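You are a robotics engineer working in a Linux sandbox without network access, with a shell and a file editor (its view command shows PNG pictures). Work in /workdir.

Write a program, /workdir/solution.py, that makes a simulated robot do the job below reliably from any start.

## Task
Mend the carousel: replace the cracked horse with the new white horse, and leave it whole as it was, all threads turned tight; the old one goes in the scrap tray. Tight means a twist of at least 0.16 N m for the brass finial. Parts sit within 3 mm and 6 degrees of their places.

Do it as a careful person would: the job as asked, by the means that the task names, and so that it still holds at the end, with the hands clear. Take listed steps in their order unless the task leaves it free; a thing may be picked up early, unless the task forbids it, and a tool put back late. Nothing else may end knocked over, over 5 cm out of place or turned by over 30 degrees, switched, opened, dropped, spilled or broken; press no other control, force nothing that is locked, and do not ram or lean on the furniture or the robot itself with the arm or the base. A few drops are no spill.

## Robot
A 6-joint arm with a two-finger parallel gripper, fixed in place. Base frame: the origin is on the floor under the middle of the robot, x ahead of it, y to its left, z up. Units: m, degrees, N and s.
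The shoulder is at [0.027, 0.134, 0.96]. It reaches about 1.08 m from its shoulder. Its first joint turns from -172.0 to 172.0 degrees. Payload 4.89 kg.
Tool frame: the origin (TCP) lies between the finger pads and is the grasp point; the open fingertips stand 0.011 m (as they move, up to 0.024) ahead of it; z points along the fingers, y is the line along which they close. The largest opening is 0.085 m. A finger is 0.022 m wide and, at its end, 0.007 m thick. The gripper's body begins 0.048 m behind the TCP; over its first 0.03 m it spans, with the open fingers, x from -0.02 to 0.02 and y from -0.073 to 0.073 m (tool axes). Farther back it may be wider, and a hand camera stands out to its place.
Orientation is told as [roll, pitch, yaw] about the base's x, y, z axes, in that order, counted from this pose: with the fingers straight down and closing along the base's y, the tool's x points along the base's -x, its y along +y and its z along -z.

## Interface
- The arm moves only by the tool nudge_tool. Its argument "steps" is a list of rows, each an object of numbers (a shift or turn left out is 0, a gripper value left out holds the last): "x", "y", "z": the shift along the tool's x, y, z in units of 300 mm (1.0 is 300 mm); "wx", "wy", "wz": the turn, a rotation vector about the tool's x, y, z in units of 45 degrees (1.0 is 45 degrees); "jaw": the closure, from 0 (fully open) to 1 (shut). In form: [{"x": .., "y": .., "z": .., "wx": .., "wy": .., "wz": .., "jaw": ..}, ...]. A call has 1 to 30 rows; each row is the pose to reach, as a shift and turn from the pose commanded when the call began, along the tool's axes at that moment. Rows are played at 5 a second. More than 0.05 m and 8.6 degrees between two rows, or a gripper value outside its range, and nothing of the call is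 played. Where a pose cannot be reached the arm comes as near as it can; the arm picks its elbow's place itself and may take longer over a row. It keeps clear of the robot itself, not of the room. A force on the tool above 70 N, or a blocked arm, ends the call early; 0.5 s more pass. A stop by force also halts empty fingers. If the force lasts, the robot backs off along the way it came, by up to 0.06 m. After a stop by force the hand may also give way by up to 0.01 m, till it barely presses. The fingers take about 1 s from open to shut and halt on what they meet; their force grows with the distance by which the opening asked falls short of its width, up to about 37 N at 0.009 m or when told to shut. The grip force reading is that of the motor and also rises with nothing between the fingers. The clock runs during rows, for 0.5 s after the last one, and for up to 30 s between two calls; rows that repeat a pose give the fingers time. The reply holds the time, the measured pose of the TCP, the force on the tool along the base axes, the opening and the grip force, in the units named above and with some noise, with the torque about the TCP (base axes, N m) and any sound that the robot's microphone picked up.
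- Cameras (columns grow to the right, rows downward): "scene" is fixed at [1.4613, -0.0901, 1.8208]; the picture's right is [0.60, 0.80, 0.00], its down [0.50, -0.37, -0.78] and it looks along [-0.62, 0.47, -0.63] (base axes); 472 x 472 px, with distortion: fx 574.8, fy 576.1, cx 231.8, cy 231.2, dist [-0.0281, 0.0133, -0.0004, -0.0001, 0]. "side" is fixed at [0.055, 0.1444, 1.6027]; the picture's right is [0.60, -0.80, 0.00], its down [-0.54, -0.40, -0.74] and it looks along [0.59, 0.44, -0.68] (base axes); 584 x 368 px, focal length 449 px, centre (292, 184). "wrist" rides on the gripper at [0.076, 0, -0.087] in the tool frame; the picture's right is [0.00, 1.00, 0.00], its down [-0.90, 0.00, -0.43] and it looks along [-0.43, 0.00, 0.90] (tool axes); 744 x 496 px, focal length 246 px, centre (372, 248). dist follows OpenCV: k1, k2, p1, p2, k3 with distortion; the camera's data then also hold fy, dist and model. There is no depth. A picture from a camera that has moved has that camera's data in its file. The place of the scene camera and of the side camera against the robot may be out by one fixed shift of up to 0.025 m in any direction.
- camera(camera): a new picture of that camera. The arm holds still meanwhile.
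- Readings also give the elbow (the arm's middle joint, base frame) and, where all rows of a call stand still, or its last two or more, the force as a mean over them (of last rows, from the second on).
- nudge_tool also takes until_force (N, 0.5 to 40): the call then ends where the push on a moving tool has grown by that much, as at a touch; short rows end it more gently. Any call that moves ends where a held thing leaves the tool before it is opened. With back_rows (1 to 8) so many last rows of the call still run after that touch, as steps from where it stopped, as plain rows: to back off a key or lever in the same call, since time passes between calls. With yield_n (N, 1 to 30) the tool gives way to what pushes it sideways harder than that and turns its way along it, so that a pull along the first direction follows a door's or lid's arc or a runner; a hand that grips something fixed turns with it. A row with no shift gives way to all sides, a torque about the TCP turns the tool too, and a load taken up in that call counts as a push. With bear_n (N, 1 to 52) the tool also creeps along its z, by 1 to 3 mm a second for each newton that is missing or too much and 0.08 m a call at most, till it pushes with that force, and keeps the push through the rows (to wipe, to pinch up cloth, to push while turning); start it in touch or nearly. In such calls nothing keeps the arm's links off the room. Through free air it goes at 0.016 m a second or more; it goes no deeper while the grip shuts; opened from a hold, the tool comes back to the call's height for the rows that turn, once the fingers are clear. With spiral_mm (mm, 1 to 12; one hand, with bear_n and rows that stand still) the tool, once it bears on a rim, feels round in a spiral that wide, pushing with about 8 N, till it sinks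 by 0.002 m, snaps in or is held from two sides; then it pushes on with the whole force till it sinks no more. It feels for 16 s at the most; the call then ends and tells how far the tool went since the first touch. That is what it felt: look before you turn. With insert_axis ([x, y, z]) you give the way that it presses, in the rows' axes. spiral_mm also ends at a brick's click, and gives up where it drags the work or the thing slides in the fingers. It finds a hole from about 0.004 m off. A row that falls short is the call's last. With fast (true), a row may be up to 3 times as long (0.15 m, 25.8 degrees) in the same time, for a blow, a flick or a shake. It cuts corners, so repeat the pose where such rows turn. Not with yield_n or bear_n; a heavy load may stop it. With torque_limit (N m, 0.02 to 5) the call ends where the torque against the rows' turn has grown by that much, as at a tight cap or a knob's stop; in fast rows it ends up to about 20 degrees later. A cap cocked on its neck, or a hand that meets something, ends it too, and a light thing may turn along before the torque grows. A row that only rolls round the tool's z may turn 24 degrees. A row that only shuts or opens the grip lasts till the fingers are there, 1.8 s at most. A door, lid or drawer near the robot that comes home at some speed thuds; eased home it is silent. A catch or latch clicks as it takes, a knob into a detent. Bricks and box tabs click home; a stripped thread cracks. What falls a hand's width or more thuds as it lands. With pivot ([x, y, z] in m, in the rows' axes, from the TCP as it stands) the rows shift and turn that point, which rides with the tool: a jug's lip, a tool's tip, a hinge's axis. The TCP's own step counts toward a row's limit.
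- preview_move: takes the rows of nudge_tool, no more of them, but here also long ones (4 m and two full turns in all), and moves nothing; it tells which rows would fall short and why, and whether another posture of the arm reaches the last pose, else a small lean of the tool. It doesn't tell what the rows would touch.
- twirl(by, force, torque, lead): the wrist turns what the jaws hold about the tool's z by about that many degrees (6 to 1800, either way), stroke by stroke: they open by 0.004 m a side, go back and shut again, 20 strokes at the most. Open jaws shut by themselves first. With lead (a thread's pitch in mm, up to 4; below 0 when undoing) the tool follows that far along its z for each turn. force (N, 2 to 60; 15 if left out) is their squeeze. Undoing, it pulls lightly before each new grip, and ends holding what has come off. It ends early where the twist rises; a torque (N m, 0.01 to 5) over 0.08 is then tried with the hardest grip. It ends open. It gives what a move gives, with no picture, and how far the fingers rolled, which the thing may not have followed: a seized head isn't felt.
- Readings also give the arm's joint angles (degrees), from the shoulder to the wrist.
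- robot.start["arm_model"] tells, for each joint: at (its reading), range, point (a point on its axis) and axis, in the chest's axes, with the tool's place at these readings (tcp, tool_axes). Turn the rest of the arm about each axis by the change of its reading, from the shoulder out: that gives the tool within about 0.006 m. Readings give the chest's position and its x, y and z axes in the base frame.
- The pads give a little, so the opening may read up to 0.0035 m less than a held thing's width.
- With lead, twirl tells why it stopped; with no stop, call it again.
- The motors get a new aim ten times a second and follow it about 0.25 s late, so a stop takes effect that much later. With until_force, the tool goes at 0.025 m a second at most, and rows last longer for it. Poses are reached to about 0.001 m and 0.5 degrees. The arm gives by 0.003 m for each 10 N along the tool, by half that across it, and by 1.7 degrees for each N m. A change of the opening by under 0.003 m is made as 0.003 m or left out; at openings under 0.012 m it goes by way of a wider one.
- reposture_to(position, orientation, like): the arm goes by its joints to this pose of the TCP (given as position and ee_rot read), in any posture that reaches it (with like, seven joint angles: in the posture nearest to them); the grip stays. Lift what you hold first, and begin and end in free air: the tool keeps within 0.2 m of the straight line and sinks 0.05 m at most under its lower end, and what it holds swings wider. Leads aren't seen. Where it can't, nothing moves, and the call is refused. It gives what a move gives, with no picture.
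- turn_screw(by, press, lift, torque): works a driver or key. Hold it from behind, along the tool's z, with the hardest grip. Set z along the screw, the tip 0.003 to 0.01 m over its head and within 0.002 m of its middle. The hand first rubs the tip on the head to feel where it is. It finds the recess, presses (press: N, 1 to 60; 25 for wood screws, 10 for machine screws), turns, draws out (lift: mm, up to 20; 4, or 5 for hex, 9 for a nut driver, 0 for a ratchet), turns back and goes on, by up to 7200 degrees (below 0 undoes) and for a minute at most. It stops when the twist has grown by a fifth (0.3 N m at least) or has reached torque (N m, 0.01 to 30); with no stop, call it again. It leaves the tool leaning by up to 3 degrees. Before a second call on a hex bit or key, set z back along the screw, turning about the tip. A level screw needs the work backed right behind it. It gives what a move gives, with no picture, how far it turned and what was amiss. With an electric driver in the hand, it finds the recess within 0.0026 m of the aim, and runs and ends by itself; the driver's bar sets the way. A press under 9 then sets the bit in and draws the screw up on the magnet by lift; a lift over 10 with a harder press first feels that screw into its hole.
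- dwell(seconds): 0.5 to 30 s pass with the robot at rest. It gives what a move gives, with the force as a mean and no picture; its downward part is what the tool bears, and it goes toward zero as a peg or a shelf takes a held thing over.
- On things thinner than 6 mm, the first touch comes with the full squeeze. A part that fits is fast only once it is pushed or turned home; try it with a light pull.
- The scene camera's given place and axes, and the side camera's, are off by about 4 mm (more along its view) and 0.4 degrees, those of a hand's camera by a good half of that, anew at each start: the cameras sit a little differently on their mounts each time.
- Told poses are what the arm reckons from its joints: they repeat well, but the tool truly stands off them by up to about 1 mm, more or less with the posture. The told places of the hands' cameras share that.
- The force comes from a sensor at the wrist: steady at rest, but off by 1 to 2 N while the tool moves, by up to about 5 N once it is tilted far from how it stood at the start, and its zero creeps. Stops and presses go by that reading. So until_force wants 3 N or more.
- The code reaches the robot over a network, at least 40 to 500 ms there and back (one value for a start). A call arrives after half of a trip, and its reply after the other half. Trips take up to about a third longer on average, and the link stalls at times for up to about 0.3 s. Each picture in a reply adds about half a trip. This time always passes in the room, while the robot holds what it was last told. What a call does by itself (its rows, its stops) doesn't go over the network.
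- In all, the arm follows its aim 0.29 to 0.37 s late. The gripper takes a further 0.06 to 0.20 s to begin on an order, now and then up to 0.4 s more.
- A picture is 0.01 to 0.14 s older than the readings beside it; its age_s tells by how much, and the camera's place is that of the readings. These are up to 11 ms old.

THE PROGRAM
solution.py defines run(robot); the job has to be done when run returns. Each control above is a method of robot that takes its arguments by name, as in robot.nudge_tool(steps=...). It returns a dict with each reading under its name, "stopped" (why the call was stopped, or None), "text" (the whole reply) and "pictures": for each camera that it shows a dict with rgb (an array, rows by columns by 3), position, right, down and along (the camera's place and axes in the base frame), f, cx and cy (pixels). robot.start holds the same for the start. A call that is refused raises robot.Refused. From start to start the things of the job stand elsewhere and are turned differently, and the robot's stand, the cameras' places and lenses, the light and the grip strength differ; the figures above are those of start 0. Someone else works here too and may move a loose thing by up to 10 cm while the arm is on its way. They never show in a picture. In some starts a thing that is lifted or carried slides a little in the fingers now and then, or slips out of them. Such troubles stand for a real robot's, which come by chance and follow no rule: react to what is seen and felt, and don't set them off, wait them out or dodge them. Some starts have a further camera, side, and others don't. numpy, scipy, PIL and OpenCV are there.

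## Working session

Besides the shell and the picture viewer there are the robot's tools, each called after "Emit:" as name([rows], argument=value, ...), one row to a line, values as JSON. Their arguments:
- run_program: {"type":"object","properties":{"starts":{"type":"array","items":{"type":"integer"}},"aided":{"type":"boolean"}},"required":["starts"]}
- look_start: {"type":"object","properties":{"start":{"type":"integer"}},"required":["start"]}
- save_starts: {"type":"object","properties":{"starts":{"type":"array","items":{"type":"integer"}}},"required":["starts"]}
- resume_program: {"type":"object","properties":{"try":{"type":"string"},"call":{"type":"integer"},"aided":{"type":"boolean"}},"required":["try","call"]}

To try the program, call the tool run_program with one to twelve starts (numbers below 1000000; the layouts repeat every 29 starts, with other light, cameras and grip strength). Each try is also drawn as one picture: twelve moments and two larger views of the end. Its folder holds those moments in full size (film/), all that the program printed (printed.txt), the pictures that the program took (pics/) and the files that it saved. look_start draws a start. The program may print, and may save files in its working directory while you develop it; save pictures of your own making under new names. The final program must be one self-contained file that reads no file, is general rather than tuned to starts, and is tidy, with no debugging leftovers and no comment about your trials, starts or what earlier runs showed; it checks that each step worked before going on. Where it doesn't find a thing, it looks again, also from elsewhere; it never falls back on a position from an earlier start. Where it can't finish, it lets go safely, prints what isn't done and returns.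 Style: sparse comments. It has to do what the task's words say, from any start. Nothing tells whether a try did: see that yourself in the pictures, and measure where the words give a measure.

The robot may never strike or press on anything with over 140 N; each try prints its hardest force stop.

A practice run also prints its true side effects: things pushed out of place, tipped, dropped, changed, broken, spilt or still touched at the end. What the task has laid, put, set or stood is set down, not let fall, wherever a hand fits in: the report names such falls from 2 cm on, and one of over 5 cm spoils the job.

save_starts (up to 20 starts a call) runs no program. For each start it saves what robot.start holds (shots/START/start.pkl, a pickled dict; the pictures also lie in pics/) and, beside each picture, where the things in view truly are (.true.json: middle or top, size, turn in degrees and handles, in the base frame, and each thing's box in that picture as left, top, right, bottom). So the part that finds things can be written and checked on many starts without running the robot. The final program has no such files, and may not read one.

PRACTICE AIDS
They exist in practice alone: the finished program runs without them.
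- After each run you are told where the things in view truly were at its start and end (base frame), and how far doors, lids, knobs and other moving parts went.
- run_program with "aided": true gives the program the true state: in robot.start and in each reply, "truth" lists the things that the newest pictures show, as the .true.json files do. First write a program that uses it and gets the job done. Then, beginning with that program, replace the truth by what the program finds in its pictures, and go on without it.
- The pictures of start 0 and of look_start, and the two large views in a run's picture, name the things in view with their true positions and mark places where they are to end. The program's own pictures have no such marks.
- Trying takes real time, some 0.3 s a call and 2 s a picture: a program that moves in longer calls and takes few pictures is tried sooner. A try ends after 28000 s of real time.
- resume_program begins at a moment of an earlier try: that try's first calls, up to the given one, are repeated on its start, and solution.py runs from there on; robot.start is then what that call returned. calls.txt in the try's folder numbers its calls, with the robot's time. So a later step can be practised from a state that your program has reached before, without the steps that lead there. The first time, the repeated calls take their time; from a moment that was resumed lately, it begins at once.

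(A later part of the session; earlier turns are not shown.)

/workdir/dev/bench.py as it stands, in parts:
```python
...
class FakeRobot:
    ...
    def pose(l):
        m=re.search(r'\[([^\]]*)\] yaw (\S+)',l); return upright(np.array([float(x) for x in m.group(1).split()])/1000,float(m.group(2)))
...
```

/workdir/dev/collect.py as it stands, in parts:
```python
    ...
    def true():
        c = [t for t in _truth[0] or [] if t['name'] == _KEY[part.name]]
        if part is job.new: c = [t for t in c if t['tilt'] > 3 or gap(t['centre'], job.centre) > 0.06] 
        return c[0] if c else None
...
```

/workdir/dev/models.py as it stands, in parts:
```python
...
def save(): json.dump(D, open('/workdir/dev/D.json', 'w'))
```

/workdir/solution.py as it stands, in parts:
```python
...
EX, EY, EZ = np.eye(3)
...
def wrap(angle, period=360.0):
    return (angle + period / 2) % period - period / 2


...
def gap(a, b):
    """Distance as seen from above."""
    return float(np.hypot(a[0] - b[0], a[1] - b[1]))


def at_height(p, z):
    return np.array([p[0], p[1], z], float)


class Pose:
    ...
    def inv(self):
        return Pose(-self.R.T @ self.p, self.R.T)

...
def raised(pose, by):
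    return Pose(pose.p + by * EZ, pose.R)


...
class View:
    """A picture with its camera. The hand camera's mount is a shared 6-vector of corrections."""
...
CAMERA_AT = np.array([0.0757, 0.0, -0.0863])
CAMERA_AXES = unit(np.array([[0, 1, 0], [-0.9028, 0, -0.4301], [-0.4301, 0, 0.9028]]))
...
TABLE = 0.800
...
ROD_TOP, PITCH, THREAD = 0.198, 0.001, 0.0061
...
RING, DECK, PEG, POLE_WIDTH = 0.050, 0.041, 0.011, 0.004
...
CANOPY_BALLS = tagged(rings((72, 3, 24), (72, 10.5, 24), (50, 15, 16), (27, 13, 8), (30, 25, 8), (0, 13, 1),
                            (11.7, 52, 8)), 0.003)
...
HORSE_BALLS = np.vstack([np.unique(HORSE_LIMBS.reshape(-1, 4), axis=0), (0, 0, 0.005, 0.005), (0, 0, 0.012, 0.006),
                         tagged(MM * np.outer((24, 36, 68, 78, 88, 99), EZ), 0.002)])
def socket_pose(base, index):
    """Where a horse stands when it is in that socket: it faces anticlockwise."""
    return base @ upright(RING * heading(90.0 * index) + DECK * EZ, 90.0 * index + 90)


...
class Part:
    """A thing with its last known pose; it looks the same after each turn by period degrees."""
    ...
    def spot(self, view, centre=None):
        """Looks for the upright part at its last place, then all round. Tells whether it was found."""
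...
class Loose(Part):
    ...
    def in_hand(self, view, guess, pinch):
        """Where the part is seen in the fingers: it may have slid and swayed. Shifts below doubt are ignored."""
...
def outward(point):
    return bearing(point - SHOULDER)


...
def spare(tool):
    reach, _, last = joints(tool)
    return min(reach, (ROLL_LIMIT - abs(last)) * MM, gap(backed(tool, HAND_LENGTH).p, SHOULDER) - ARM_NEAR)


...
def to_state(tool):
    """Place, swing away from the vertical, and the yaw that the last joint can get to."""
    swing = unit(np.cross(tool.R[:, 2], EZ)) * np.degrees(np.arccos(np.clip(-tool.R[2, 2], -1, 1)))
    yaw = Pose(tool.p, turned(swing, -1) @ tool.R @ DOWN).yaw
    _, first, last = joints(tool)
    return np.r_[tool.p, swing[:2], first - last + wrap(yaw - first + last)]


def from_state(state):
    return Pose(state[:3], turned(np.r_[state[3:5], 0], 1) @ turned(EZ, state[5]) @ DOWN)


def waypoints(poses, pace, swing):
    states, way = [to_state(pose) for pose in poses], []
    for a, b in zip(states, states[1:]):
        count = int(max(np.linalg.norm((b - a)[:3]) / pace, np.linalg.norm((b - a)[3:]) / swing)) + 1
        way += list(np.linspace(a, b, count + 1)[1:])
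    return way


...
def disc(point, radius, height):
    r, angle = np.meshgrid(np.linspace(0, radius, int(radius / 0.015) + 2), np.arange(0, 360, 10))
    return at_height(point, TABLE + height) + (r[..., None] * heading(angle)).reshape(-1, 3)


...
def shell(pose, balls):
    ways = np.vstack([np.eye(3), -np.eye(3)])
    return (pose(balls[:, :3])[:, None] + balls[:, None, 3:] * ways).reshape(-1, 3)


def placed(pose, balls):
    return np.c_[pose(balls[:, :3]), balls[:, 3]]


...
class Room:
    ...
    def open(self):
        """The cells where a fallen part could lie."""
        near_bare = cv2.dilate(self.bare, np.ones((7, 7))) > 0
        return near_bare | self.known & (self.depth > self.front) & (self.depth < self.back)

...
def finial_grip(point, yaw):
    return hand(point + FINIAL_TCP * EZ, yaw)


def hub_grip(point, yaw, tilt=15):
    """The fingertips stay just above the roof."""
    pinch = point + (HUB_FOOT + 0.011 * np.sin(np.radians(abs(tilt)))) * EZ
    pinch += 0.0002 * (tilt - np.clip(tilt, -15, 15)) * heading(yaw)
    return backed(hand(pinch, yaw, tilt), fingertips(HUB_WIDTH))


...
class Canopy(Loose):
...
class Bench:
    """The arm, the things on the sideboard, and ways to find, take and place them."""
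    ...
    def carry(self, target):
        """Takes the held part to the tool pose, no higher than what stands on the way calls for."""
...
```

```bash
cd /workdir && cat src/p2*.py
```

```text
# ---------------------------------------------------------------- the parts (own frames, z up)

TABLE = 0.800
CANOPY_SEAT, CANOPY_RADIUS, CANOPY_BORE, HEM = 0.134, 0.075, 0.010, 0.0732
HUB_TOP, HUB_WIDTH = 0.055, 0.0293
ROD_TOP, PITCH, THREAD = 0.198, 0.001, 0.0061
FINIAL_WIDTH, FINIAL_GRIP, FINIAL_HEIGHT = 0.025, 0.011, 0.030
RING, DECK, PEG, POLE_WIDTH = 0.050, 0.041, 0.011, 0.004
BLOCK_HALF, BLOCK_TOP, BLOCK_SEAT = 0.0374, 0.016, 0.005
TRAY_HALF, TRAY_TOP, TRAY_FLOOR = 0.085, 0.035, 0.004


def roof_height(radius):
    return np.interp(radius, MM * np.array([22, 30, 40, 55, 70]), MM * np.array([33.8, 28.6, 23.9, 18.0, 13.7]))


def canopy_model(eye):
    if eye[2] < 0.01:
        return underside_model(eye)
    r = np.linspace(0.022, 0.068, 8)[:, None]
    z = roof_height(r)
    slope = np.gradient(z[:, 0], r[:, 0])[:, None]
    rows = [arc(0.0147, 0.0388, BLUE, half_round(eye, False, 12)),
            arc(0.0147, 0.0534, BLUE, half_round(eye, True, 12))]
    for k in range(12):
        out, cream = heading(30.0 * k), heading(30.0 * k + (90 if k % 2 else -90))
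        rows.append(edges(r * out + z * EZ - 0.45 * MM * cream, out + slope * EZ, cream, RED))
        hem = 30.0 * k + np.array([6, 12, 18, 24])
        rows.append(arc(0.0727, 0.0128, (0, -0.3, 1), hem) if k % 2 else arc(0.0732, 0.0128, RED, hem))
    return np.vstack(rows)


def underside_model(eye):
    angles = np.arange(5, 360, 10)
    faces_eye = heading(angles) @ eye > CANOPY_RADIUS
    rows = [arc(0.0748, 0.0, ANY, angles[~faces_eye]), arc(0.0752, 0.0125, ANY, angles[faces_eye]),
            arc(0.003, CANOPY_BORE, DARK, angles[::4])]
    for k in range(12):
        out, cream = heading(30.0 * k), heading(30.0 * k + (-90 if k % 2 else 90))
        rows.append(line(HEM * out + 0.001 * EZ, HEM * out + 0.009 * EZ, cream, RED, 2))
    return np.vstack(rows)


CREAM = np.array([182.0, 171.0, 146.0])
CREAM_STRIPES = 0.05 * heading(45.0 + 60 * np.arange(6)) + roof_height(0.05) * EZ


def base_model(eye):
    rows = [arc(0.0753, 0.0389, PALE, np.arange(0, 360, 7.5)),
            arc(0.0188, 0.1442, BLUE, half_round(eye, True, 12, 90)),
            post(eye, (0, 0, 0), 0.0025, 0.146, 0.196, WARM, 8)]
    for foot in RING * heading(90.0 * np.arange(4)):
        rows.append(box(eye, foot, 0.0074, 0.0406, 0.0511, WARM, 4))
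        rows.append(post(eye, foot, 0.0016, 0.110, 0.140, WARM, 4))
    rows = np.vstack(rows)
    sight = rows[:, :2] - eye[:2]
    share = -(sight @ eye[:2]) / (sight ** 2).sum(1)
    nearest = eye + share[:, None] * (rows[:, :3] - eye)
    behind_column = (share < 0.98) & (np.hypot(*nearest[:, :2].T) < 0.013) & (nearest[:, 2] < 0.146)
    return rows[~behind_column]


def block_model(eye):
    return box(eye, np.zeros(3), BLOCK_HALF, 0.0, BLOCK_TOP, WARM, 12)


def tray_model(eye):
    return box(eye, np.zeros(3), TRAY_HALF, 0.004, TRAY_TOP, WARM, 12)


def outline(eye, limbs, channel):
    """The silhouette of tapered limbs, each given by two balls (x, y, z, radius)."""
    a, b = limbs[:, 0], limbs[:, 1]
    steps = np.linspace(0, 1, 9)[:, None, None]
    balls = (a + steps * (b - a)).reshape(-1, 4)
    middles = (a + steps[1::2] * (b - a)).reshape(-1, 4)
    flank = unit(np.cross(middles[:, :3] - eye, np.tile((b - a)[:, :3], (4, 1))))
    ends = np.unique(limbs.reshape(-1, 4), axis=0)
    u = unit(np.cross(ends[:, :3] - eye, EX + 0.01))
    v = unit(np.cross(ends[:, :3] - eye, u))
    out = np.vstack([flank, -flank] + [u * np.cos(t) + v * np.sin(t) for t in np.arange(8) * np.pi / 4])
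    centres = np.vstack([middles, middles] + [ends] * 8)
    points = centres[:, :3] + centres[:, 3:] * out
    rays, sight = unit(points - eye), balls[:, :3] - eye
    passes = np.sqrt(np.maximum((sight ** 2).sum(1) - (rays @ sight.T) ** 2, 0))
    outer = (passes > balls[:, 3] - 0.12 * MM).all(1)
    return edges(points[outer], np.cross(rays[outer], out[outer]), out[outer], channel)


def limbs_of(strands):
    return MM * np.array([pair for strand in strands for pair in zip(strand, strand[1:])])


HORSE_LIMBS = limbs_of([
    [(-13, 0, 50.9, 8.2), (0.1, 0, 50.5, 7.8), (11, 0, 51.6, 8.4)],
    [(13.5, 0, 54.8, 5.7), (19.4, 0, 67.9, 4.6)],
    [(20.3, 0, 69.9, 4.6), (28.8, 0, 63.2, 2.6)],
    [(-18.7, 0, 55, 2.2), (-26.1, 0, 52.2, 3), (-27.7, 0, 39.5, 1.3)],
    [(7.9, 0, 59.6, 2), (16.5, 0, 73, 2)],
] + [[(x, side * y, z, r) for x, y, z, r in strand] for side in (1, -1) for strand in (
    [(-14.3, 4.6, 45.8, 3.5), (-14.9, 4.5, 35.7, 2.4), (-20, 4.5, 29.9, 1.7)],
    [(12, 4.5, 46.7, 3.1), (24.3, 4.6, 43.3, 2.2), (22.8, 4.3, 35.1, 1.6)],
    [(18.3, 1.5, 73.3, 0.1), (18.5, 2.6, 77, 0.8)],
)])
HORSE_COAT = MM * np.array([(x, 0, z) for x, z in (
    (-17, 51), (-14, 53), (-14, 48), (-11, 51), (7, 49), (10, 50), (13, 49), (18, 63), (20, 67), (25, 66))])
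HORSE_FLESH = np.vstack([balls[:, :3] + 0.5 * balls[:, 3:] * way for way in (EX, EY, EZ, -EX, -EY, -EZ)
                         for balls in np.linspace(HORSE_LIMBS[:4, 0], HORSE_LIMBS[:4, 1], 3)])
HORSE_SADDLE = MM * np.array([(-3, 0, 54), (-1, 0, 53), (-4, 0, 56)])
HORSE_TAIL = MM * np.array([(-24, 0, 53), (-26, 0, 50)])


def horse_model(eye):
    return np.vstack([outline(eye, HORSE_LIMBS, ANY),
                      post(eye, (0, 0, 0), 0.0016, 0.016, 0.034, WARM, 4),
                      post(eye, (0, 0, 0), 0.0016, 0.066, 0.100, WARM, 6),
                      arc(0.0062, 0.0121, WARM, half_round(eye, False, 10, 120))])


def finial_model(eye):
    radius, tip = FINIAL_WIDTH / 2, FINIAL_HEIGHT * EZ
    side = unit(np.cross(EZ, eye))
    spike = np.vstack([line(0.022 * EZ + 0.0062 * out, tip + 0.0005 * out, out + 0.6 * EZ, WARM, 4)
                       for out in (side, -side)] + [edges(tip, side, EZ, WARM)] * 3)
    sight = spike[:, :3] - eye
    behind = spike[:, :3] + sight * ((FINIAL_GRIP - spike[:, 2]) / sight[:, 2])[:, None]
    rows = [post(eye, (0, 0, 0), radius, 0.0, FINIAL_GRIP, WARM, 3), spike[np.hypot(*behind[:, :2].T) > radius]]
    for z, up in ((0.0, -1), (FINIAL_GRIP, 1)):
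        angles = half_round(eye, (eye[2] - z) * up > 0, 14)
        rows.append(arc(radius, z, WARM, angles, heading(angles) + up * EZ))
    return np.vstack(rows)


def rings(*circles):
    return MM * np.vstack([r * heading(np.arange(count) * 360 / count) + z * EZ for r, z, count in circles])


def tagged(points, value):
    return np.c_[points, np.full(len(points), value)]


# Balls (x, y, z, radius) that outline a part.
CANOPY_BALLS = tagged(rings((72, 3, 24), (72, 10.5, 24), (50, 15, 16), (27, 13, 8), (30, 25, 8), (0, 13, 1),
                            (11.7, 52, 8)), 0.003)
FINIAL_BALLS = tagged(rings((10.5, 2, 12), (10.5, 9, 12), (4, 21, 4), (0, 28, 1)), 0.002)
HORSE_BALLS = np.vstack([np.unique(HORSE_LIMBS.reshape(-1, 4), axis=0), (0, 0, 0.005, 0.005), (0, 0, 0.012, 0.006),
                         tagged(MM * np.outer((24, 36, 68, 78, 88, 99), EZ), 0.002)])


def socket_pose(base, index):
    """Where a horse stands when it is in that socket: it faces anticlockwise."""
    return base @ upright(RING * heading(90.0 * index) + DECK * EZ, 90.0 * index + 90)


# ---------------------------------------------------------------- rough search on level maps

def contrast(rgb, a, b):
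    return (rgb[..., a] - rgb[..., b]) / (rgb[..., a] + rgb[..., b] + 12)


def ramp(value, low, high):
    return np.clip((value - low) / (high - low), 0, 1)


class Chart:
    """A square patch of the room, seen from above."""

    def __init__(self, centre, span, cell):
        self.centre, self.cell = centre, cell
        steps = np.arange(-span, span + cell / 2, cell)
        self.xy = np.stack(np.meshgrid(centre[0] + steps, centre[1] + steps), -1)

    def look(self, view, z):
        points = np.dstack([self.xy, np.full(self.xy.shape[:2], z)])
        rgb, seen = view.colours(points)
        return rgb, seen & ((points - view.eye) @ view.axes[2] > 0.02)

    def distance(self, point):
        return np.linalg.norm(self.xy - np.asarray(point)[:2], axis=-1)

    def offsets(self, radius):
        n = int(radius / self.cell) + 1
        return np.meshgrid(*[np.arange(-n, n + 1) * self.cell] * 2)

    def mean(self, values, kernel):
        kernel = np.asarray(kernel, np.float32)
        return cv2.filter2D(values.astype(np.float32), -1, kernel / np.abs(kernel).sum(),
                            borderType=cv2.BORDER_CONSTANT)

    def peaks(self, score, apart, least, count=3):
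        score, found = score.copy(), []
        while len(found) < count and score.max() > least:
            found.append(np.unravel_index(np.argmax(score), score.shape))
            score[self.distance(self.xy[found[-1]]) < apart] = -np.inf
        return found


def stripe_map(chart, view, z):
    """Response to a six-fold red and cream roof; its phase gives the roof's turn."""
    dx, dy = chart.offsets(0.07)
    wave = np.exp(6j * np.arctan2(dy, dx))
    total = 0
    for radius in (0.032, 0.047, 0.062):
        rgb, seen = chart.look(view, z + roof_height(radius))
        red = ramp(contrast(rgb, 0, 1), 0.12, 0.36) * seen
        ring = np.abs(np.hypot(dx, dy) - radius) < 0.007
        total = total + chart.mean(red, ring * wave.real) + 1j * chart.mean(red, ring * wave.imag)
    return total / 3


def bare_table(rgb, seen):
    """How much each cell looks like the blue sideboard top, in the present light."""
    blue = contrast(rgb, 2, 0)
    sample = blue[seen & (blue > 0.12)]
    tint = np.median(sample) if len(sample) > 50 else 0.3
    return np.where(seen, ramp(blue, 0.35 * tint, 0.65 * tint), 0.4)


def wood(rgb):
    return ramp(contrast(rgb, 0, 2), 0.12, 0.22) * ramp(contrast(rgb, 0, 1), 0.34, 0.28)


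def brass(rgb):
    return ramp(contrast(rgb, 1, 2), 0.2, 0.35)


def gold(rgb):
    """Brass in any light, but not wood."""
    red, green, blue = np.moveaxis(rgb, -1, 0)
    return ramp(contrast(rgb, 1, 2), 0.11, 0.21) * ramp((green - blue) / np.maximum(red - blue, 1), 0.48, 0.58)


def cream(rgb):
    return ramp(contrast(rgb, 0, 2), -0.06, 0.0) * ramp(contrast(rgb, 0, 1), 0.16, 0.1) * ramp(rgb[..., 1], 70, 100)


def coat(rgb):
    return ramp(contrast(rgb, 0, 1), 0.16, 0.12) * ramp(np.abs(contrast(rgb, 0, 2) - 0.13), 0.22, 0.16) \
        * ramp(rgb[..., 1], 55, 85)


def grey(rgb):
    tone = contrast(rgb, 2, 0)
    return ramp(tone, 0.17, 0.1) * ramp(tone, -0.25, -0.17) * ramp(rgb[..., 1], 150, 115)


def shape_guesses(chart, view, z, stuff, inner, outer, square=False):
    """Poses on the table of rings or squares made of that stuff, with bare table round them."""
    rgb, seen = chart.look(view, TABLE + z)
    inside, around = np.where(seen, stuff(rgb), 0.2), bare_table(rgb, seen)
    dx, dy = chart.offsets(1.42 * (outer + 0.016))
    yaws, scores = np.arange(-45, 45, 7.5) if square else np.zeros(1), []
    for c, s, _ in heading(yaws):
        size = np.maximum(abs(c * dx + s * dy), abs(c * dy - s * dx)) if square else np.hypot(dx, dy)
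        scores.append(chart.mean(inside, (size >= inner) & (size < outer)) *
                      (0.2 + 0.8 * chart.mean(around, (size > outer) & (size < outer + 0.016))))
    scores = np.array(scores)
    return [upright(at_height(chart.xy[cell], TABLE), yaws[scores[:, cell[0], cell[1]].argmax()])
            for cell in chart.peaks(scores.max(0), outer, 0.25)]


def canopy_guesses(chart, view):
    found = []
    for z in (TABLE + CANOPY_SEAT, TABLE):
        stripes = stripe_map(chart, view, z)
        found += [(abs(stripes[cell]), at_height(chart.xy[cell], z), np.angle(stripes[cell], deg=True) / 6 - 15)
                  for cell in chart.peaks(np.abs(stripes), 0.05, 0.12, 2)]
    return [upright(p, yaw) for _, p, yaw in sorted(found, key=lambda row: -row[0])]


def base_guesses(chart, view):
    yaws = np.arange(-45, 45, 2.0)
    sockets = RING * heading(yaws[:, None] + 90.0 * np.arange(4))[:, :, None] \
        + np.linspace(DECK, DECK + PEG, 3)[:, None] * EZ
    rings = shape_guesses(chart, view, DECK / 2, cream, 0.06, CANOPY_RADIUS + 0.004)
    return [upright(p, yaws[brass(view.colours(p + sockets)[0]).mean((1, 2)).argmax()])
            for p in [at_height(chart.centre, TABLE)] + [ring.p for ring in rings]]


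def finial_guesses(chart, view):
    return shape_guesses(chart, view, FINIAL_GRIP, brass, 0, FINIAL_WIDTH / 2)


def block_guesses(chart, view):
    return shape_guesses(chart, view, BLOCK_TOP, wood, 0.015, BLOCK_HALF, square=True)


def tray_guesses(chart, view):
    return shape_guesses(chart, view, TRAY_TOP, grey, 0.04, TRAY_HALF, square=True)


def horse_likeness(view, pose):
    """How well coat, saddle and tail show where a horse in that pose would have them."""
    body, saddle, tail = (view.colours(pose(p))[0] for p in (HORSE_COAT, HORSE_SADDLE, HORSE_TAIL))
    return coat(body).mean() * (1 + ramp(contrast(saddle, 0, 1), 0.1, 0.3).mean()
                                + ramp(contrast(tail, 0, 2), 0.15, 0.35).mean()) / 3


def tanness(view, pose):
    """The cracked horse has yellowed: this is above 0 for its coat and below 0 for a white one."""
    rgb = view.colours(pose(HORSE_FLESH))[0]
    return float((coat(rgb) * (2 * ramp(contrast(rgb, 0, 2), 0.11, 0.16) - 1)).mean())


# ---------------------------------------------------------------- search in any attitude
# Marks are points of a part, listed by the stain that the pictures must show there.
# Those tagged 1 show only from above, and those tagged -1 only from below.

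def stripe_marks(phase):
    angles = phase + 60.0 * np.arange(6)
    return np.vstack([tagged(r * heading(angles) + roof_height(r) * EZ, 1) for r in (0.03, 0.048, 0.064)]
                     + [tagged(HEM * heading(angles + aside) + 0.005 * EZ, -1) for aside in (21, 30, 39)])


GOLD, COAT, IVORY, SCARLET = range(4)
FINIAL_MARKS = {GOLD: tagged(rings((11.8, 0.7, 12), (11.8, 10.3, 12), (5.5, 20.5, 6), (0, 15, 1), (0, 25, 2),
                                   (0, 28, 3)), 0)}
HORSE_MARKS = {COAT: tagged(np.vstack([HORSE_COAT, MM * np.array([(x, y, z) for y in (4.5, -4.5) for x, z in (
                   (-14.5, 43), (-15, 36), (16, 46), (24, 42))])]), 0),
               GOLD: tagged(MM * np.outer((2, 6, 10, 13, 19, 25, 31, 70, 77, 84, 91, 98), EZ), 0)}
CANOPY_MARKS = {IVORY: np.vstack([stripe_marks(45), tagged(rings((52, 10, 12), (25, 10, 6)), -1)]),
                SCARLET: stripe_marks(15)}


def stained(view, point, grain):
    """Copies of the view that hold the stains, from widely blurred to sharp."""
    rgb, scale = view.rgb, view.f[0] / np.linalg.norm(point - view.eye)

    def narrow(values):
        return cv2.morphologyEx(np.float32(values), cv2.MORPH_TOPHAT, np.ones((int(0.03 * scale) | 1,) * 2))

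    pale = coat(rgb) * ramp(narrow(rgb[..., 0]) / (rgb[..., 0] + 10), 0.08, 0.25)
    stains = np.dstack([narrow(gold(rgb)), pale, cream(rgb), ramp(contrast(rgb, 0, 1), 0.16, 0.28)])
    for blur in (0.007 * grain, 0.003 * grain, 0.0015 * grain, 0.0006):
        blurred = copy(view)
        blurred.rgb = cv2.GaussianBlur(np.float32(stains * view.clear[..., None]), (0, 0), blur * scale)
        yield blurred


def agreement(marks, views, places, attitudes):
    """For each of the poses, how well the marks lie on their stains."""
    score = 1.0
    for stain, rows in marks.items():
        points = places[:, None] + rows[:, :3] @ attitudes.transpose(0, 2, 1)
        shown = [np.where(seen, stains[..., stain], 0.3) for stains, seen in (view.colours(points) for view in views)]
        facing = [np.outer(((view.eye - places) * attitudes[..., 2]).sum(1), rows[:, 3]) >= 0 for view in views]
        score = score * np.average(shown, (0, 2), facing) ** (1 / len(marks))
    return score


def grounded(height):
    """How likely a part is to stay that high above the floor."""
    return ramp(height, -0.008, -0.002) * (0.7 + 0.3 * ramp(height, 0.005, 0.002))


class Part:
    """A thing with its last known pose; it looks the same after each turn by period degrees."""
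    height_slack = 0.0007

    def __init__(self, name, model, guesses=None, period=360.0, least=0.5):
        self.name, self.model, self.guesses = name, model, guesses
        self.period, self.least, self.pose = period, least, None

    def match(self, view, guess, lean=0.0):
        slack = (0.005, 0.005, self.height_slack, lean, 8)
        found = fit(self.model, [view], guess, slack)
        if gap(found.p, guess.p) > 0.003:
            found = fit(self.model, [view], upright(at_height(found.p, guess.p[2]), found.yaw), slack)
        return found if found.support >= self.least else None

    def spot(self, view, centre=None):
        """Looks for the upright part at its last place, then all round. Tells whether it was found."""
        found = None
        if self.pose:
            level = TABLE + CANOPY_SEAT * (self.pose.p[2] > TABLE + CANOPY_SEAT / 2)
            found = self.match(view, upright(at_height(self.pose.p, level), self.pose.yaw))
        if not found or found.support < 0.7:
            chart = Chart(self.pose.p, 0.24, 0.002) if centre is None else Chart(centre, 0.5, 0.003)
            matches = [found] + [self.match(view, guess) for guess in self.guesses(chart, view)]
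            found = max(filter(None, matches), key=lambda pose: pose.support, default=None)
        if found:
            self.adopt(found)
        return bool(found)

    def adopt(self, pose):
        """Takes on the pose, turned to the like-looking one that is nearest to the last."""
        if self.pose:
            change = self.pose.R.T @ pose.R
            turn = bearing((change[0, 0] + change[1, 1], change[1, 0] - change[0, 1]))
            pose.R = pose.R @ turned(EZ, wrap(turn, self.period) - turn)
        self.pose = pose


class Loose(Part):
    """A part that gets carried. Each kind has its width between the fingers, balls, marks and middle,
    the footprint that it needs when set down, and the holds by which it can be picked up after a fall.
    """
    grain, doubt, trust, fallen = 1, 0.0, 0.45, False
    slides, sways, askews = (3, 6, 10, 13), (), (0, 25, -25)

    def resting(self, point, R):
        """The pose in that attitude with its middle over the point, and its lowest spot at that height."""
        lowest = (self.balls[:, :3] @ R[2] - self.balls[:, 3]).min()
        return Pose(at_height(point - R @ self.middle, point[2] - lowest), R)

    def tipped(self, lean):
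        """Its present attitude, tipped up or down to that lean and turned towards x."""
        return turned(EY, lean - self.pose.lean) @ turned(EZ, -self.pose.course) @ self.pose.R

    def squeezed(self, grasp):
        """Its pose in the tool's axes once the fingers have shut."""
        return grasp

    def settled(self, pose):
        """Where it comes to rest when it is let go on the sideboard in that pose."""
        return pose

    def heights(self, places, attitudes, floor):
        points = places[:, None] + self.balls[:, :3] @ attitudes.transpose(0, 2, 1)
        return (points[..., 2] - self.balls[:, 3] - floor(points)).min(1)

    def evolve(self, stages, seed, leans, floor):
        """Breeds poses round the seed until the marks lie on their stains; half of them rest on the floor."""
        rng = np.random.default_rng(0)
        middles = seed + rng.normal(0, 0.005 * self.grain, (1200, 3))
        turns = Rotation.from_euler('ZYZ', rng.uniform((0, leans[0], 0), (360, leans[1], 360), (1200, 3)), True)
        for step in range(18):
            attitudes, fine = turns.as_matrix(), 0.86 ** step
            heights = self.heights(middles - attitudes @ self.middle, attitudes, floor)
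            middles[1::2, 2] -= heights[1::2]
            heights[1::2] = 0
            places = middles - attitudes @ self.middle
            score = agreement(self.marks, stages[step // 6], places, attitudes) * grounded(heights)
            best = np.argsort(-score)[:int(150 * fine)]
            parents, noise = np.repeat(np.resize(best, 300), 2), rng.normal(0, fine, (600, 6))
            noise[:2 * len(best)] = 0
            middles = middles[parents] + 0.004 * self.grain * noise[:, :3]
            turns = Rotation.from_rotvec(0.3 * noise[:, 3:]) * turns[parents]
        return Pose(places[best[0]], attitudes[best[0]]), score.max()

    def sightings(self, views, near, room, floor):
        """Poses in any attitude that agree with pictures of the point, the best first."""
        wide, *stages = zip(*(stained(view, near, self.grain) for view in views))
        chart, levels = room.chart, TABLE + self.grain * np.arange(0.008, 0.07, 0.012)
        votes = np.array([np.mean([(stains[..., list(self.marks)].prod(2) * seen + 0.001) ** 0.3
                                   for stains, seen in (chart.look(view, z) for view in wide)], 0) for z in levels])
        votes *= room.open() * np.exp(-2 * chart.distance(near))
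        found = []
        for cell, leans in product(chart.peaks(votes.max(0), 0.02 + 0.01 * self.grain, 0.14, 5),
                                   ((0, 55), (55, 100), (80, 115), (115, 180))):
            seed = at_height(chart.xy[cell], levels[votes[:, cell[0], cell[1]].argmax()])
            guess, score = self.evolve(stages, seed, leans, floor)
            if score > 0.35:
                pose = fit(self.model, views, guess, (0.003, 0.003, 0.003, 12, 12), (4, 3, 2, 2, 2))
                pose.support *= score * grounded(self.heights(pose.p[None], pose.R[None], floor)[0])
                found.append(pose)
        return sorted(found, key=lambda pose: -pose.support)

    def in_hand(self, view, guess, pinch):
        """Where the part is seen in the fingers: it may have slid and swayed. Shifts below doubt are ignored."""
        in_sight = view.colours(guess(self.model(guess.inv()(view.eye))[:, :3]))[1]
        if in_sight.mean() < 0.4:
            return guess
        best = fit(self.model, [view], guess, (0.002, 0.002, 0.001, 2, 3))
        for sways, slack in (((0,), 0.001), (self.sways, 0.003)):
            for x, y, drop in product(sways, sways, MM * np.array(self.slides)):
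                slid = Pose(pinch, turned((x, y, 0), 1)) @ Pose(guess.p - drop * EZ - pinch, guess.R)
                slid = fit(self.model, [view], slid, (slack, slack, 0.003, 4, 3))
                if slid.support > best.support + 0.04:
                    best = slid
            if best.support > 0.65:
                break
        if best.support < self.trust:
            return None
        if close(best, guess, self.doubt, 6):
            return guess
        return best if close(best, guess, 0.002, 3) else fit(self.model, [view], best, (0.002, 0.002, 0.003, 4, 3))
```

```bash
cd /workdir && cat src/p0*.py src/p4*.py; cat dev/inject.py
```

```text
"""Mend the carousel: swap the cracked horse for the new one and close it up again.

Every part is located by fitting a small 3D edge model to pictures of the hand camera.
Each step is checked by sight or touch and repeated if it did not work.
"""
from contextlib import suppress
from copy import copy
from itertools import product, takewhile

import cv2
import numpy as np
from scipy.spatial.transform import Rotation

MM = 0.001
EX, EY, EZ = np.eye(3)


# ---------------------------------------------------------------- the sideboard
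# Obstacles are clouds of points, each the top of something that stands on the sideboard.

TALL = 0.27


def disc(point, radius, height):
    r, angle = np.meshgrid(np.linspace(0, radius, int(radius / 0.015) + 2), np.arange(0, 360, 10))
    return at_height(point, TABLE + height) + (r[..., None] * heading(angle)).reshape(-1, 3)


def slab(pose, half, rim, middle):
    steps = np.linspace(-half, half, int(half / 0.005))
    return pose([(x, y, rim if max(abs(x), abs(y)) == half else middle) for x in steps for y in steps])


def shell(pose, balls):
    ways = np.vstack([np.eye(3), -np.eye(3)])
    return (pose(balls[:, :3])[:, None] + balls[:, None, 3:] * ways).reshape(-1, 3)


def placed(pose, balls):
    return np.c_[pose(balls[:, :3]), balls[:, 3]]


def arm_balls(tool, opening):
    """Balls that enclose the hand, the wrist and the end of the forearm; the first four are the fingertips."""
    half = opening / 2 / MM
    tips = [(x, side * (half + 3), 18, 6) for x in (-6, 6) for side in (-1, 1)]
    links = [(0, side * y, z, r) for side in (-1, 1)
             for y, z, r in ((half + 4, 0, 11), (half + 12, -20, 20), (half / 2 + 30, -60, 32))]
    body = [(0, 0, -95, 45), (78, 0, -99, 30), (-42, 0, -102, 29), (0, 0, -160, 52), (0, 0, -240, 75)]
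    across = heading(joints(tool)[1] + 90)
    bend = backed(tool, HAND_LENGTH).p - WRIST_STEP * unit(np.cross(tool.R[:, 2], across))
    end = bend - WRIST_SIDE * across
    forearm = end + np.outer((0.09, 0.18, 0.27), unit(SHOULDER - end) + 0.15 * EZ)
    return np.vstack([placed(tool, MM * np.array(tips + links + body)), tagged([bend, end], 0.075),
                      tagged(forearm, 0.058)])


def tip_height(tool, opening, floor):
    """How far the fingertips are above the floor."""
    corners = tool([(x, y * (opening / 2 + 0.007), fingertips(opening)) for x in (-0.011, 0.011) for y in (-1, 1)])
    return (corners[:, 2] - floor(corners)).min()


def nearby(balls, obstacles):
    low, high = (balls[:, :3] - balls[:, 3:]).min(0) - 0.03, (balls[:, :2] + balls[:, 3:]).max(0) + 0.03
    return obstacles[(obstacles > low).all(1) & (obstacles[:, :2] < high).all(1)]


def clearance(balls, obstacles):
    apart = balls[:, None, :3] - nearby(balls, obstacles)
    apart[..., 2] = np.maximum(apart[..., 2], 0)
    return (np.linalg.norm(apart, axis=2) - balls[:, 3:]).min(initial=1.0)


def lift_over(balls, obstacles):
    """By how much the balls must go up, or may come down, to just touch the obstacles."""
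    apart = nearby(balls - (0, 0, 1, 0), obstacles) - balls[:, None, :3]
    chord = balls[:, 3:] ** 2 - (apart[..., :2] ** 2).sum(2)
    return (apart[..., 2][chord > 0] + np.sqrt(chord[chord > 0])).max(initial=-1.0)


def ease(tool, obstacles, opening):
    """The smallest margin that the arm has in this pose: to its reach, the top and the obstacles."""
    if tool.R[2, 2] > -0.3:
        return -1.0
    balls = arm_balls(tool, opening)
    margin = min(spare(tool), spare(raised(tool, 0.04)), (balls[4:, 2] - balls[4:, 3]).min() - TABLE)
    return min(margin, clearance(balls, obstacles)) if margin > 0 else -1.0


class Room:
    """What the pictures, taken from above the sideboard, show of its bare top."""

    def __init__(self, views, centre):
        self.chart = Chart(centre, 0.65, 0.005)
        self.blue = np.zeros(self.chart.xy.shape[:2], np.uint8)
        self.known = np.zeros_like(self.blue, bool)
        self.see(*views)
        points = self.chart.xy[self.bare > 0]
        _, size, angle = cv2.minAreaRect(points.astype(np.float32))
        away = outward(at_height(centre, 0))
        self.facing = away + wrap(angle + 90 * (size[0] > size[1]) - away, 180)
        self.depth = self.chart.xy @ heading(self.facing)[:2]
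        self.front, self.back = self.depth[self.bare > 0].min(), self.depth[self.bare > 0].max()

    def see(self, *views):
        for view in views:
            self.blue |= bare_table(*self.chart.look(view, TABLE)) > 0.5
        bare = cv2.medianBlur(self.blue, 3)
        _, labels, stats, _ = cv2.connectedComponentsWithStats(cv2.dilate(bare, np.ones((7, 7))))
        if len(stats) < 2:
            raise Trouble('the sideboard is not seen')
        self.bare = bare * (labels == 1 + stats[1:, cv2.CC_STAT_AREA].argmax())

    def explain(self, point, radius):
        """What hides the top round this point is a known thing."""
        self.known |= self.chart.distance(point) < radius

    def open(self):
        """The cells where a fallen part could lie."""
        near_bare = cv2.dilate(self.bare, np.ones((7, 7))) > 0
        return near_bare | self.known & (self.depth > self.front) & (self.depth < self.back)

    def off_wall(self, tool, balls):
        """The pose, moved out from the wall until the balls clear it."""
        towards = heading(self.facing)
        excess = (balls[:, :3] @ towards + balls[:, 3]).max() - self.back + 0.01
        return Pose(tool.p - max(excess, 0) * towards, tool.R)

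    def free(self, obstacles):
        """For each cell, the radius of bare top round it."""
        bare = self.bare * (self.depth > self.front)
        cells = np.round((obstacles[:, :2] - self.chart.xy[0, 0]) / self.chart.cell).astype(int)
        bare[tuple(np.clip(cells, 0, len(bare) - 1).T[::-1])] = 0
        return cv2.distanceTransform(bare, cv2.DIST_L2, 5) * self.chart.cell

    def obstacles(self):
        """The wall, and whatever else hides the top; that is taken to be tall."""
        wall = (self.depth > self.back - 0.008) & (self.depth < self.back + 0.1)
        unknown = (self.depth > self.front + 0.015) & (self.bare == 0) & ~self.known & (self.depth <= self.back)
        unknown = cv2.morphologyEx(np.uint8(unknown), cv2.MORPH_OPEN, np.ones((3, 3)))
        tops = np.dstack([self.chart.xy, TABLE + np.where(wall, 2.0, TALL * unknown)])[::2, ::2]
        return tops[tops[..., 2] > TABLE]


# ======== dev: injected drops
import random as _random
_plan = {}      # part name -> list of row counts (None = no drop), one entry per lift
_left = [None, None]
_play = Arm.play
_rng = _random.Random()
def _play2(self, moves, opening=None, **options):
    job = _job[0]; who = _who()
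    part = job.held if job else None
    free = part is not None and not (part is job.finial and job.threaded) and not any(k in who for k in ('roll', 'pull_test', 'jaws', 'regrip', 'release', 'grip.', 'touch', 'settle'))
    if part is None: _left[:] = None, None
    if free and _left[1] is not part:
        plan = _plan.get(part.name) or [None]
        _left[:] = plan.pop(0), part
    if free and _left[0] is not None:
        if _left[0] >= len(moves) - 1: _left[0] -= len(moves) - 1
        else:
            k = _left[0]; _left[0] = None
            scale = np.repeat([0.3, 45.0], 3)
            rows = [dict(zip(('x', 'y', 'z', 'wx', 'wy', 'wz'), (m / scale).tolist())) for m in moves[:k + 3]]
            for r in rows[k:]: r['jaw'] = 1 - (self.width + 0.005) / FULL_OPENING
            r = self.robot.nudge_tool(steps=rows); _calls[0] += 1
            print('INJECT', part.name, 'row', k, 'of', len(moves), who, r['position'], r['text'].count('thud'))
            r = self.robot.nudge_tool(steps=[{'jaw': 1.0}])
            r['stopped'] = 'injected: the held thing left the tool'
            self.note(r); return True
    return _play(self, moves, opening, **options)
Arm.play = _play2
```

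```bash
cd /workdir && cat > dev/r6027.py <<'E'
import json, numpy as np
from PIL import Image
from solution import *
import solution as S
def load(n, run='runs/056_start6027'):
    j = json.load(open(f'{run}/pics/{n}_wrist.json')); j['rgb'] = np.array(Image.open(f'{run}/pics/{n}_wrist.png').convert('RGB'))
    axes = np.array([j[k] for k in ('right','down','along')]); R = axes.T @ CAMERA_AXES
    R = Rotation.from_matrix(R).as_matrix()
    return j, Pose(np.array(j['position']) - R @ CAMERA_AT, R)
can = Canopy('canopy', canopy_model, canopy_guesses, 60)
j, t = load('174'); v = View(j, 0.045)
can.spot(v, np.array([0.538, 0.8, 0.8])); print('parked', can.pose.p, can.pose.yaw, can.pose.support)
j, t1 = load('182'); v = View(j, 0.028)
p1 = can.in_hand(v, raised(can.pose, 0.02), t1(0.02*EZ)); g1 = t1.inv() @ p1
print('182', p1.p, p1.lean, p1.course, p1.support, 'tool', t1.p, to_state(t1), 'spare', spare(t1))
j, t2 = load('184'); v = View(j, 0.028)
e = t2 @ g1
p2 = can.in_hand(v, e, t2(0.02*EZ)); print('184 expected', e.p, e.lean, 'seen', p2.p, p2.lean, p2.course, p2.support, 'tool', t2.p, to_state(t2), spare(t2))
print('low hem', (placed(p2, CANOPY_BALLS)[:,2]-0.003).min() - TABLE - ROD_TOP)
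base = Part('carousel', base_model, base_guesses, 90)
j, t = load('170'); base.spot(View(j, 0.018), np.array([0.597, 0.625, 0.8])); print('base', base.pose.p, base.pose.yaw, base.pose.support)
class A: pass
b = Bench.__new__(Bench); b.arm = A(); b.arm.aim = t1; b.held = can; b.grasp = g1; b.span = can.width
c = base.pose.p
obst = np.vstack([disc(c, 0.019, z) for z in (DECK, 0.145)] + [disc(c, 0.004, z) for z in (0.145, ROD_TOP)] + [shell(socket_pose(base.pose, k), HORSE_BALLS) for k in range(4)])
b.obstacles = lambda: obst
b.room = A(); b.room.off_wall = lambda tool, balls: tool
def go(*poses, pace):
    for s in waypoints([t1, *poses], pace, 7.5):
        p = from_state(s) @ g1; balls = placed(p, CANOPY_BALLS)
        k = np.argmin(np.hypot(*(balls[:48,:2] - c[:2]).T))
        print('  dist %.3f z %.4f lean %.1f near-hem dz %.4f  spare %.4f' % (gap(p.p, c), p.p[2]-TABLE, p.lean, balls[k%24,2]-0.003-TABLE-ROD_TOP, spare(from_state(s))))
b.arm.go = go
b.carry(t2)
E
python3 -m dev.r6027
```

```text
parked [0.53525629 0.79848553 0.80189677] -13.805470549047705 0.7197452229299363
182 [0.53457639 0.79661335 0.82313495] 0.7071364422017657 -145.76159452867233 0.7121212121212122 tool [0.53320894 0.79393604 0.88582384] [ 0.53320894  0.79393604  0.88582384 12.5770409  -7.59796575 59.19268968] spare 0.043456304773834775
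184 expected [0.59889559 0.62360868 1.01126713] 0.7431766329360255 seen [0.59792012 0.62184852 1.00439258] 1.3093737321186454 58.83473501374009 0.7518248175182481 tool [0.59746589 0.62077999 1.07394799] [ 0.59746589  0.62077999  1.07394799 11.50778778 -9.26384309 49.52790864] 0.08454155931848317
low hem 0.004755479339040691
base [0.60026299 0.62165362 0.80107708] 6.704327237381082 0.7123287671232876
  dist 0.187 z 0.0231 lean 0.7 near-hem dz -0.1751  spare 0.0435
  dist 0.170 z 0.0209 lean 0.7 near-hem dz -0.1774  spare 0.0542
  dist 0.166 z 0.0477 lean 0.7 near-hem dz -0.1506  spare 0.0516
  dist 0.162 z 0.0745 lean 0.7 near-hem dz -0.1239  spare 0.0481
  dist 0.158 z 0.1013 lean 0.7 near-hem dz -0.0971  spare 0.0436
  dist 0.153 z 0.1281 lean 0.7 near-hem dz -0.0703  spare 0.0382
  dist 0.145 z 0.1415 lean 0.7 near-hem dz -0.0569  spare 0.0388
  dist 0.137 z 0.1549 lean 0.7 near-hem dz -0.0435  spare 0.0390
  dist 0.120 z 0.1549 lean 0.7 near-hem dz -0.0434  spare 0.0484
  dist 0.111 z 0.1798 lean 0.6 near-hem dz -0.0184  spare 0.0438
  dist 0.103 z 0.2048 lean 0.6 near-hem dz 0.0065  spare 0.0384
  dist 0.086 z 0.2058 lean 0.7 near-hem dz 0.0075  spare 0.0467
  dist 0.069 z 0.2058 lean 0.7 near-hem dz 0.0074  spare 0.0552
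  dist 0.053 z 0.2058 lean 0.7 near-hem dz 0.0074  spare 0.0635
  dist 0.036 z 0.1999 lean 0.7 near-hem dz 0.0014  spare 0.0741
  dist 0.019 z 0.1999 lean 0.7 near-hem dz 0.0013  spare 0.0819
  dist 0.002 z 0.2113 lean 0.7 near-hem dz 0.0128  spare 0.0845
  dist 0.002 z 0.2113 lean 0.7 near-hem dz 0.0128  spare 0.0845
```

```bash
cd /workdir && cat > dev/reach2.py <<'E'
import json, glob, numpy as np
from solution import *
for s in range(29):
    f = glob.glob(f'shots/{s}/pics/*scene*.true.json') or glob.glob(f'shots/{s}/**/*scene*.true.json', recursive=True)
    if not f: print(s, 'none'); continue
    t = json.load(open(f[0])); t = t if isinstance(t, list) else t.get('things', t)
    c = [x for x in t if x['name'] == 'striped canopy'][0]; p = at_height(c.get('centre', c.get('top')), TABLE)
    a = outward(p)
    print(s, np.round(p[:2], 3), 'canopy', [round(spare(hub_grip(p + (ROD_TOP + d) * EZ, a)) * 1000) for d in (0.007, 0.022)], 'swing60', round(spare(hub_grip(p + (ROD_TOP + 0.022) * EZ, a + 60)) * 1000),
          'finial', [round(spare(finial_grip(p + (ROD_TOP + d) * EZ, a)) * 1000) for d in (0.012, 0.022, 0.03)])
E
python3 -m dev.reach2; ls -d runs/*7026*
```

```text
0 [0.573 0.685] canopy [61, 55] swing60 16 finial [1, -3, -6]
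1 [0.474 0.638] canopy [147, 140] swing60 93 finial [89, 84, 81]
2 [0.567 0.539] canopy [157, 157] swing60 93 finial [107, 103, 99]
3 [0.535 0.653] canopy [105, 98] swing60 59 finial [46, 41, 38]
4 [0.56  0.641] canopy [100, 93] swing60 55 finial [41, 36, 33]
5 [0.47 0.58] canopy [156, 156] swing60 92 finial [134, 129, 126]
6 [0.56  0.669] canopy [80, 73] swing60 35 finial [20, 16, 13]
7 [0.59 0.6 ] canopy [111, 104] swing60 66 finial [52, 48, 44]
8 [0.514 0.636] canopy [129, 122] swing60 83 finial [70, 65, 62]
9 [0.522 0.709] canopy [70, 63] swing60 25 finial [10, 6, 2]
10 [0.475 0.674] canopy [120, 113] swing60 74 finial [60, 56, 52]
11 [0.477 0.629] canopy [153, 145] swing60 93 finial [94, 90, 86]
12 [0.475 0.643] canopy [143, 136] swing60 93 finial [84, 80, 76]
13 [0.448 0.727] canopy [90, 83] swing60 45 finial [30, 26, 23]
14 [0.517 0.594] canopy [157, 150] swing60 93 finial [99, 94, 91]
15 [0.424 0.555] canopy [155, 155] swing60 91 finial [156, 156, 156]
16 [0.617 0.605] canopy [92, 85] swing60 46 finial [32, 28, 24]
17 [0.462 0.596] canopy [156, 156] swing60 92 finial [126, 122, 118]
18 [0.458 0.594] canopy [156, 156] swing60 92 finial [130, 125, 121]
19 [0.622 0.593] canopy [97, 90] swing60 51 finial [37, 33, 29]
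20 [0.395 0.759] canopy [85, 78] swing60 40 finial [25, 21, 18]
21 [0.514 0.625] canopy [137, 130] swing60 90 finial [78, 73, 70]
22 [0.614 0.634] canopy [74, 67] swing60 29 finial [14, 10, 6]
23 [0.561 0.657] canopy [88, 81] swing60 43 finial [28, 24, 21]
24 [0.6   0.625] canopy [88, 82] swing60 43 finial [28, 24, 21]
25 [0.516 0.598] canopy [155, 148] swing60 93 finial [96, 92, 88]
26 [0.468 0.673] canopy [124, 117] swing60 78 finial [64, 60, 57]
27 [0.464 0.634] canopy [155, 148] swing60 93 finial [97, 92, 88]
28 [0.538 0.506] canopy [156, 156] swing60 92 finial [147, 142, 138]
runs/056_start7026
```

```bash
cd /workdir && cat runs/056_start7026/printed.txt; cat > dev/canyaw.py <<'E'
import json, sys, glob, os, numpy as np
from PIL import Image
from solution import *
run = sys.argv[1]; centre = np.array([float(sys.argv[2]), float(sys.argv[3]), 0.8])
can = Canopy('canopy', canopy_model, canopy_guesses, 60)
for f in sorted(glob.glob(f'{run}/pics/*_wrist.json')):
    j = json.load(open(f)); j['rgb'] = np.array(Image.open(f[:-5] + '.png').convert('RGB'))
    v = View(j, 0.03)
    ok = can.spot(v, centre)
    print(os.path.basename(f)[:3], np.round(j['position'], 3), (np.round(can.pose.p, 4), round(wrap(can.pose.yaw, 60), 1), round(can.pose.support, 2)) if ok else None)
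E
python3 -m dev.canyaw runs/056_start7026 0.514 0.636 2>&1 | sed 's/array//g' | awk 'NR<=8 || NR>30'
```

```text
Could not screw the finial tight: stopped in row 4: the held thing left the tool; the commanded pose is now the measured one.
The carousel is mended.
000 [-0.133  0.47   1.274] None
002 [0.41  0.482 1.256] (([0.5127, 0.6382, 0.9343]), 11.9, 0.86)
005 [0.512 0.451 1.085] (([0.5124, 0.6413, 0.9341]), 11.2, 0.53)
008 [0.582 0.665 1.135] (([0.5119, 0.633 , 0.9342]), 11.3, 0.61)
011 [0.509 0.558 1.136] (([0.5122, 0.6387, 0.9342]), 11.3, 0.63)
014 [0.447 0.676 1.135] (([0.5169, 0.6358, 0.9342]), 11.3, 0.62)
016 [0.449 0.675 1.131] (([0.5168, 0.6358, 0.9341]), 11.3, 0.6)
024 [0.449 0.676 1.102] (([0.5174, 0.6356, 0.9342]), 11.3, 0.56)
142 [0.367 0.424 0.99 ] (([0.359 , 0.7127, 0.8001]), 22.3, 0.72)
145 [0.197 0.505 0.99 ] (([0.3626, 0.7123, 0.8002]), 23.8, 0.65)
147 [0.59  0.358 1.084] (([0.353 , 0.7135, 0.8001]), 23.9, 0.7)
150 [0.683 0.346 0.985] (([0.3478, 0.7139, 0.8002]), 26.1, 0.56)
158 [0.682 0.36  0.974] (([0.3457, 0.7162, 0.8002]), 25.7, 0.53)
161 [0.526 0.45  1.024] (([0.3526, 0.7117, 0.8001]), 24.1, 0.69)
163 [0.461 0.482 1.024] (([0.3541, 0.7113, 0.8001]), 23.8, 0.68)
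173 [0.453 0.453 0.998] (([0.3541, 0.7114, 0.8001]), 24.0, 0.69)
175 [0.424 0.464 1.256] (([0.355 , 0.7088, 0.8001]), 24.0, 0.8)
177 [0.315 0.604 0.963] (([0.3579, 0.7094, 0.8003]), 23.8, 0.57)
183 [0.319 0.612 0.95 ] None
185 [0.454 0.551 1.137] None
194 [0.451 0.545 1.092] (([0.5145, 0.6392, 0.9345]), 11.4, 0.64)
196 [0.49  0.42  0.991] None
198 [0.594 0.39  0.99 ] None
202 [0.479 0.559 0.99 ] None
204 [0.514 0.442 0.942] None
211 [0.515 0.442 0.944] None
213 [0.31  0.7   0.948] None
220 [0.266 0.694 0.991] None
222 [0.329 0.606 0.99 ] None
224 [0.438 0.618 0.99 ] None
226 [0.347 0.637 0.942] None
232 [0.51  0.56  1.122] (([0.5127, 0.6381, 0.9341]), -1.8, 0.51)
240 [0.583 0.667 1.107] (([0.5116, 0.6322, 0.9342]), -1.8, 0.51)
245 [0.584 0.667 1.106] (([0.512 , 0.6322, 0.9341]), -1.7, 0.53)
251 [0.583 0.667 1.106] (([0.5118, 0.6321, 0.9342]), -1.7, 0.51)
259 [0.583 0.666 1.105] (([0.5118, 0.632 , 0.9341]), -1.7, 0.51)
265 [0.583 0.666 1.104] (([0.5116, 0.6321, 0.9341]), -1.8, 0.54)
273 [0.583 0.667 1.104] (([0.5119, 0.6318, 0.9341]), -1.7, 0.54)
278 [0.583 0.667 1.103] (([0.512 , 0.6319, 0.9341]), -1.8, 0.53)
284 [0.583 0.667 1.102] (([0.5118, 0.6316, 0.9341]), -1.8, 0.52)
289 [0.583 0.667 1.102] (([0.5117, 0.6318, 0.9341]), -1.8, 0.52)
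296 [0.514 0.559 1.101] None
```

```bash
cd /workdir && cat > dev/sheet.py <<'E'
import sys, json
from PIL import Image, ImageDraw
run, names = sys.argv[1], sys.argv[2:]
w, h, c = 558, 372, 3
o = Image.new('RGB', (c * w, -(-len(names) // c) * h))
for k, n in enumerate(names):
    i = Image.open(f'{run}/pics/{n}_wrist.png').convert('RGB').resize((w, h))
    j = json.load(open(f'{run}/pics/{n}_wrist.json'))
    ImageDraw.Draw(i).text((5, 5), n + ' ' + str([round(x, 3) for x in j['position']]), fill=(255, 255, 0))
    o.paste(i, (k % c * w, k // c * h))
o.save('/tmp/sheet.png')
E
python3 dev/sheet.py runs/056_start7026 194 196 198 202 204 211 213 220 222 224 226 232; ls runs/056_start7026/film; grep -n camera runs/056_start7026/calls.txt | sed -n 38,56p
```

```text
00_0s.png
01_24s.png
02_48s.png
03_76s.png
04_101s.png
05_127s.png
06_157s.png
07_198s.png
08_247s.png
09_316s.png
10_393s.png
11_480s.png
143:143 252.3 s camera
145:145 256.9 s camera
150:150 263.8 s camera
152:152 268.3 s camera
160:160 283.1 s camera
162:162 286.6 s camera
164:164 291.6 s camera
167:167 299.7 s camera
169:169 308.4 s camera
175:175 318.1 s camera
177:177 325.1 s camera
183:183 334.8 s camera
185:185 339.7 s camera
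187:187 344.6 s camera
189:189 352.3 s camera
194:194 362.1 s camera
201:201 374.7 s camera
206:206 383.8 s camera
211:211 392.9 s camera
```

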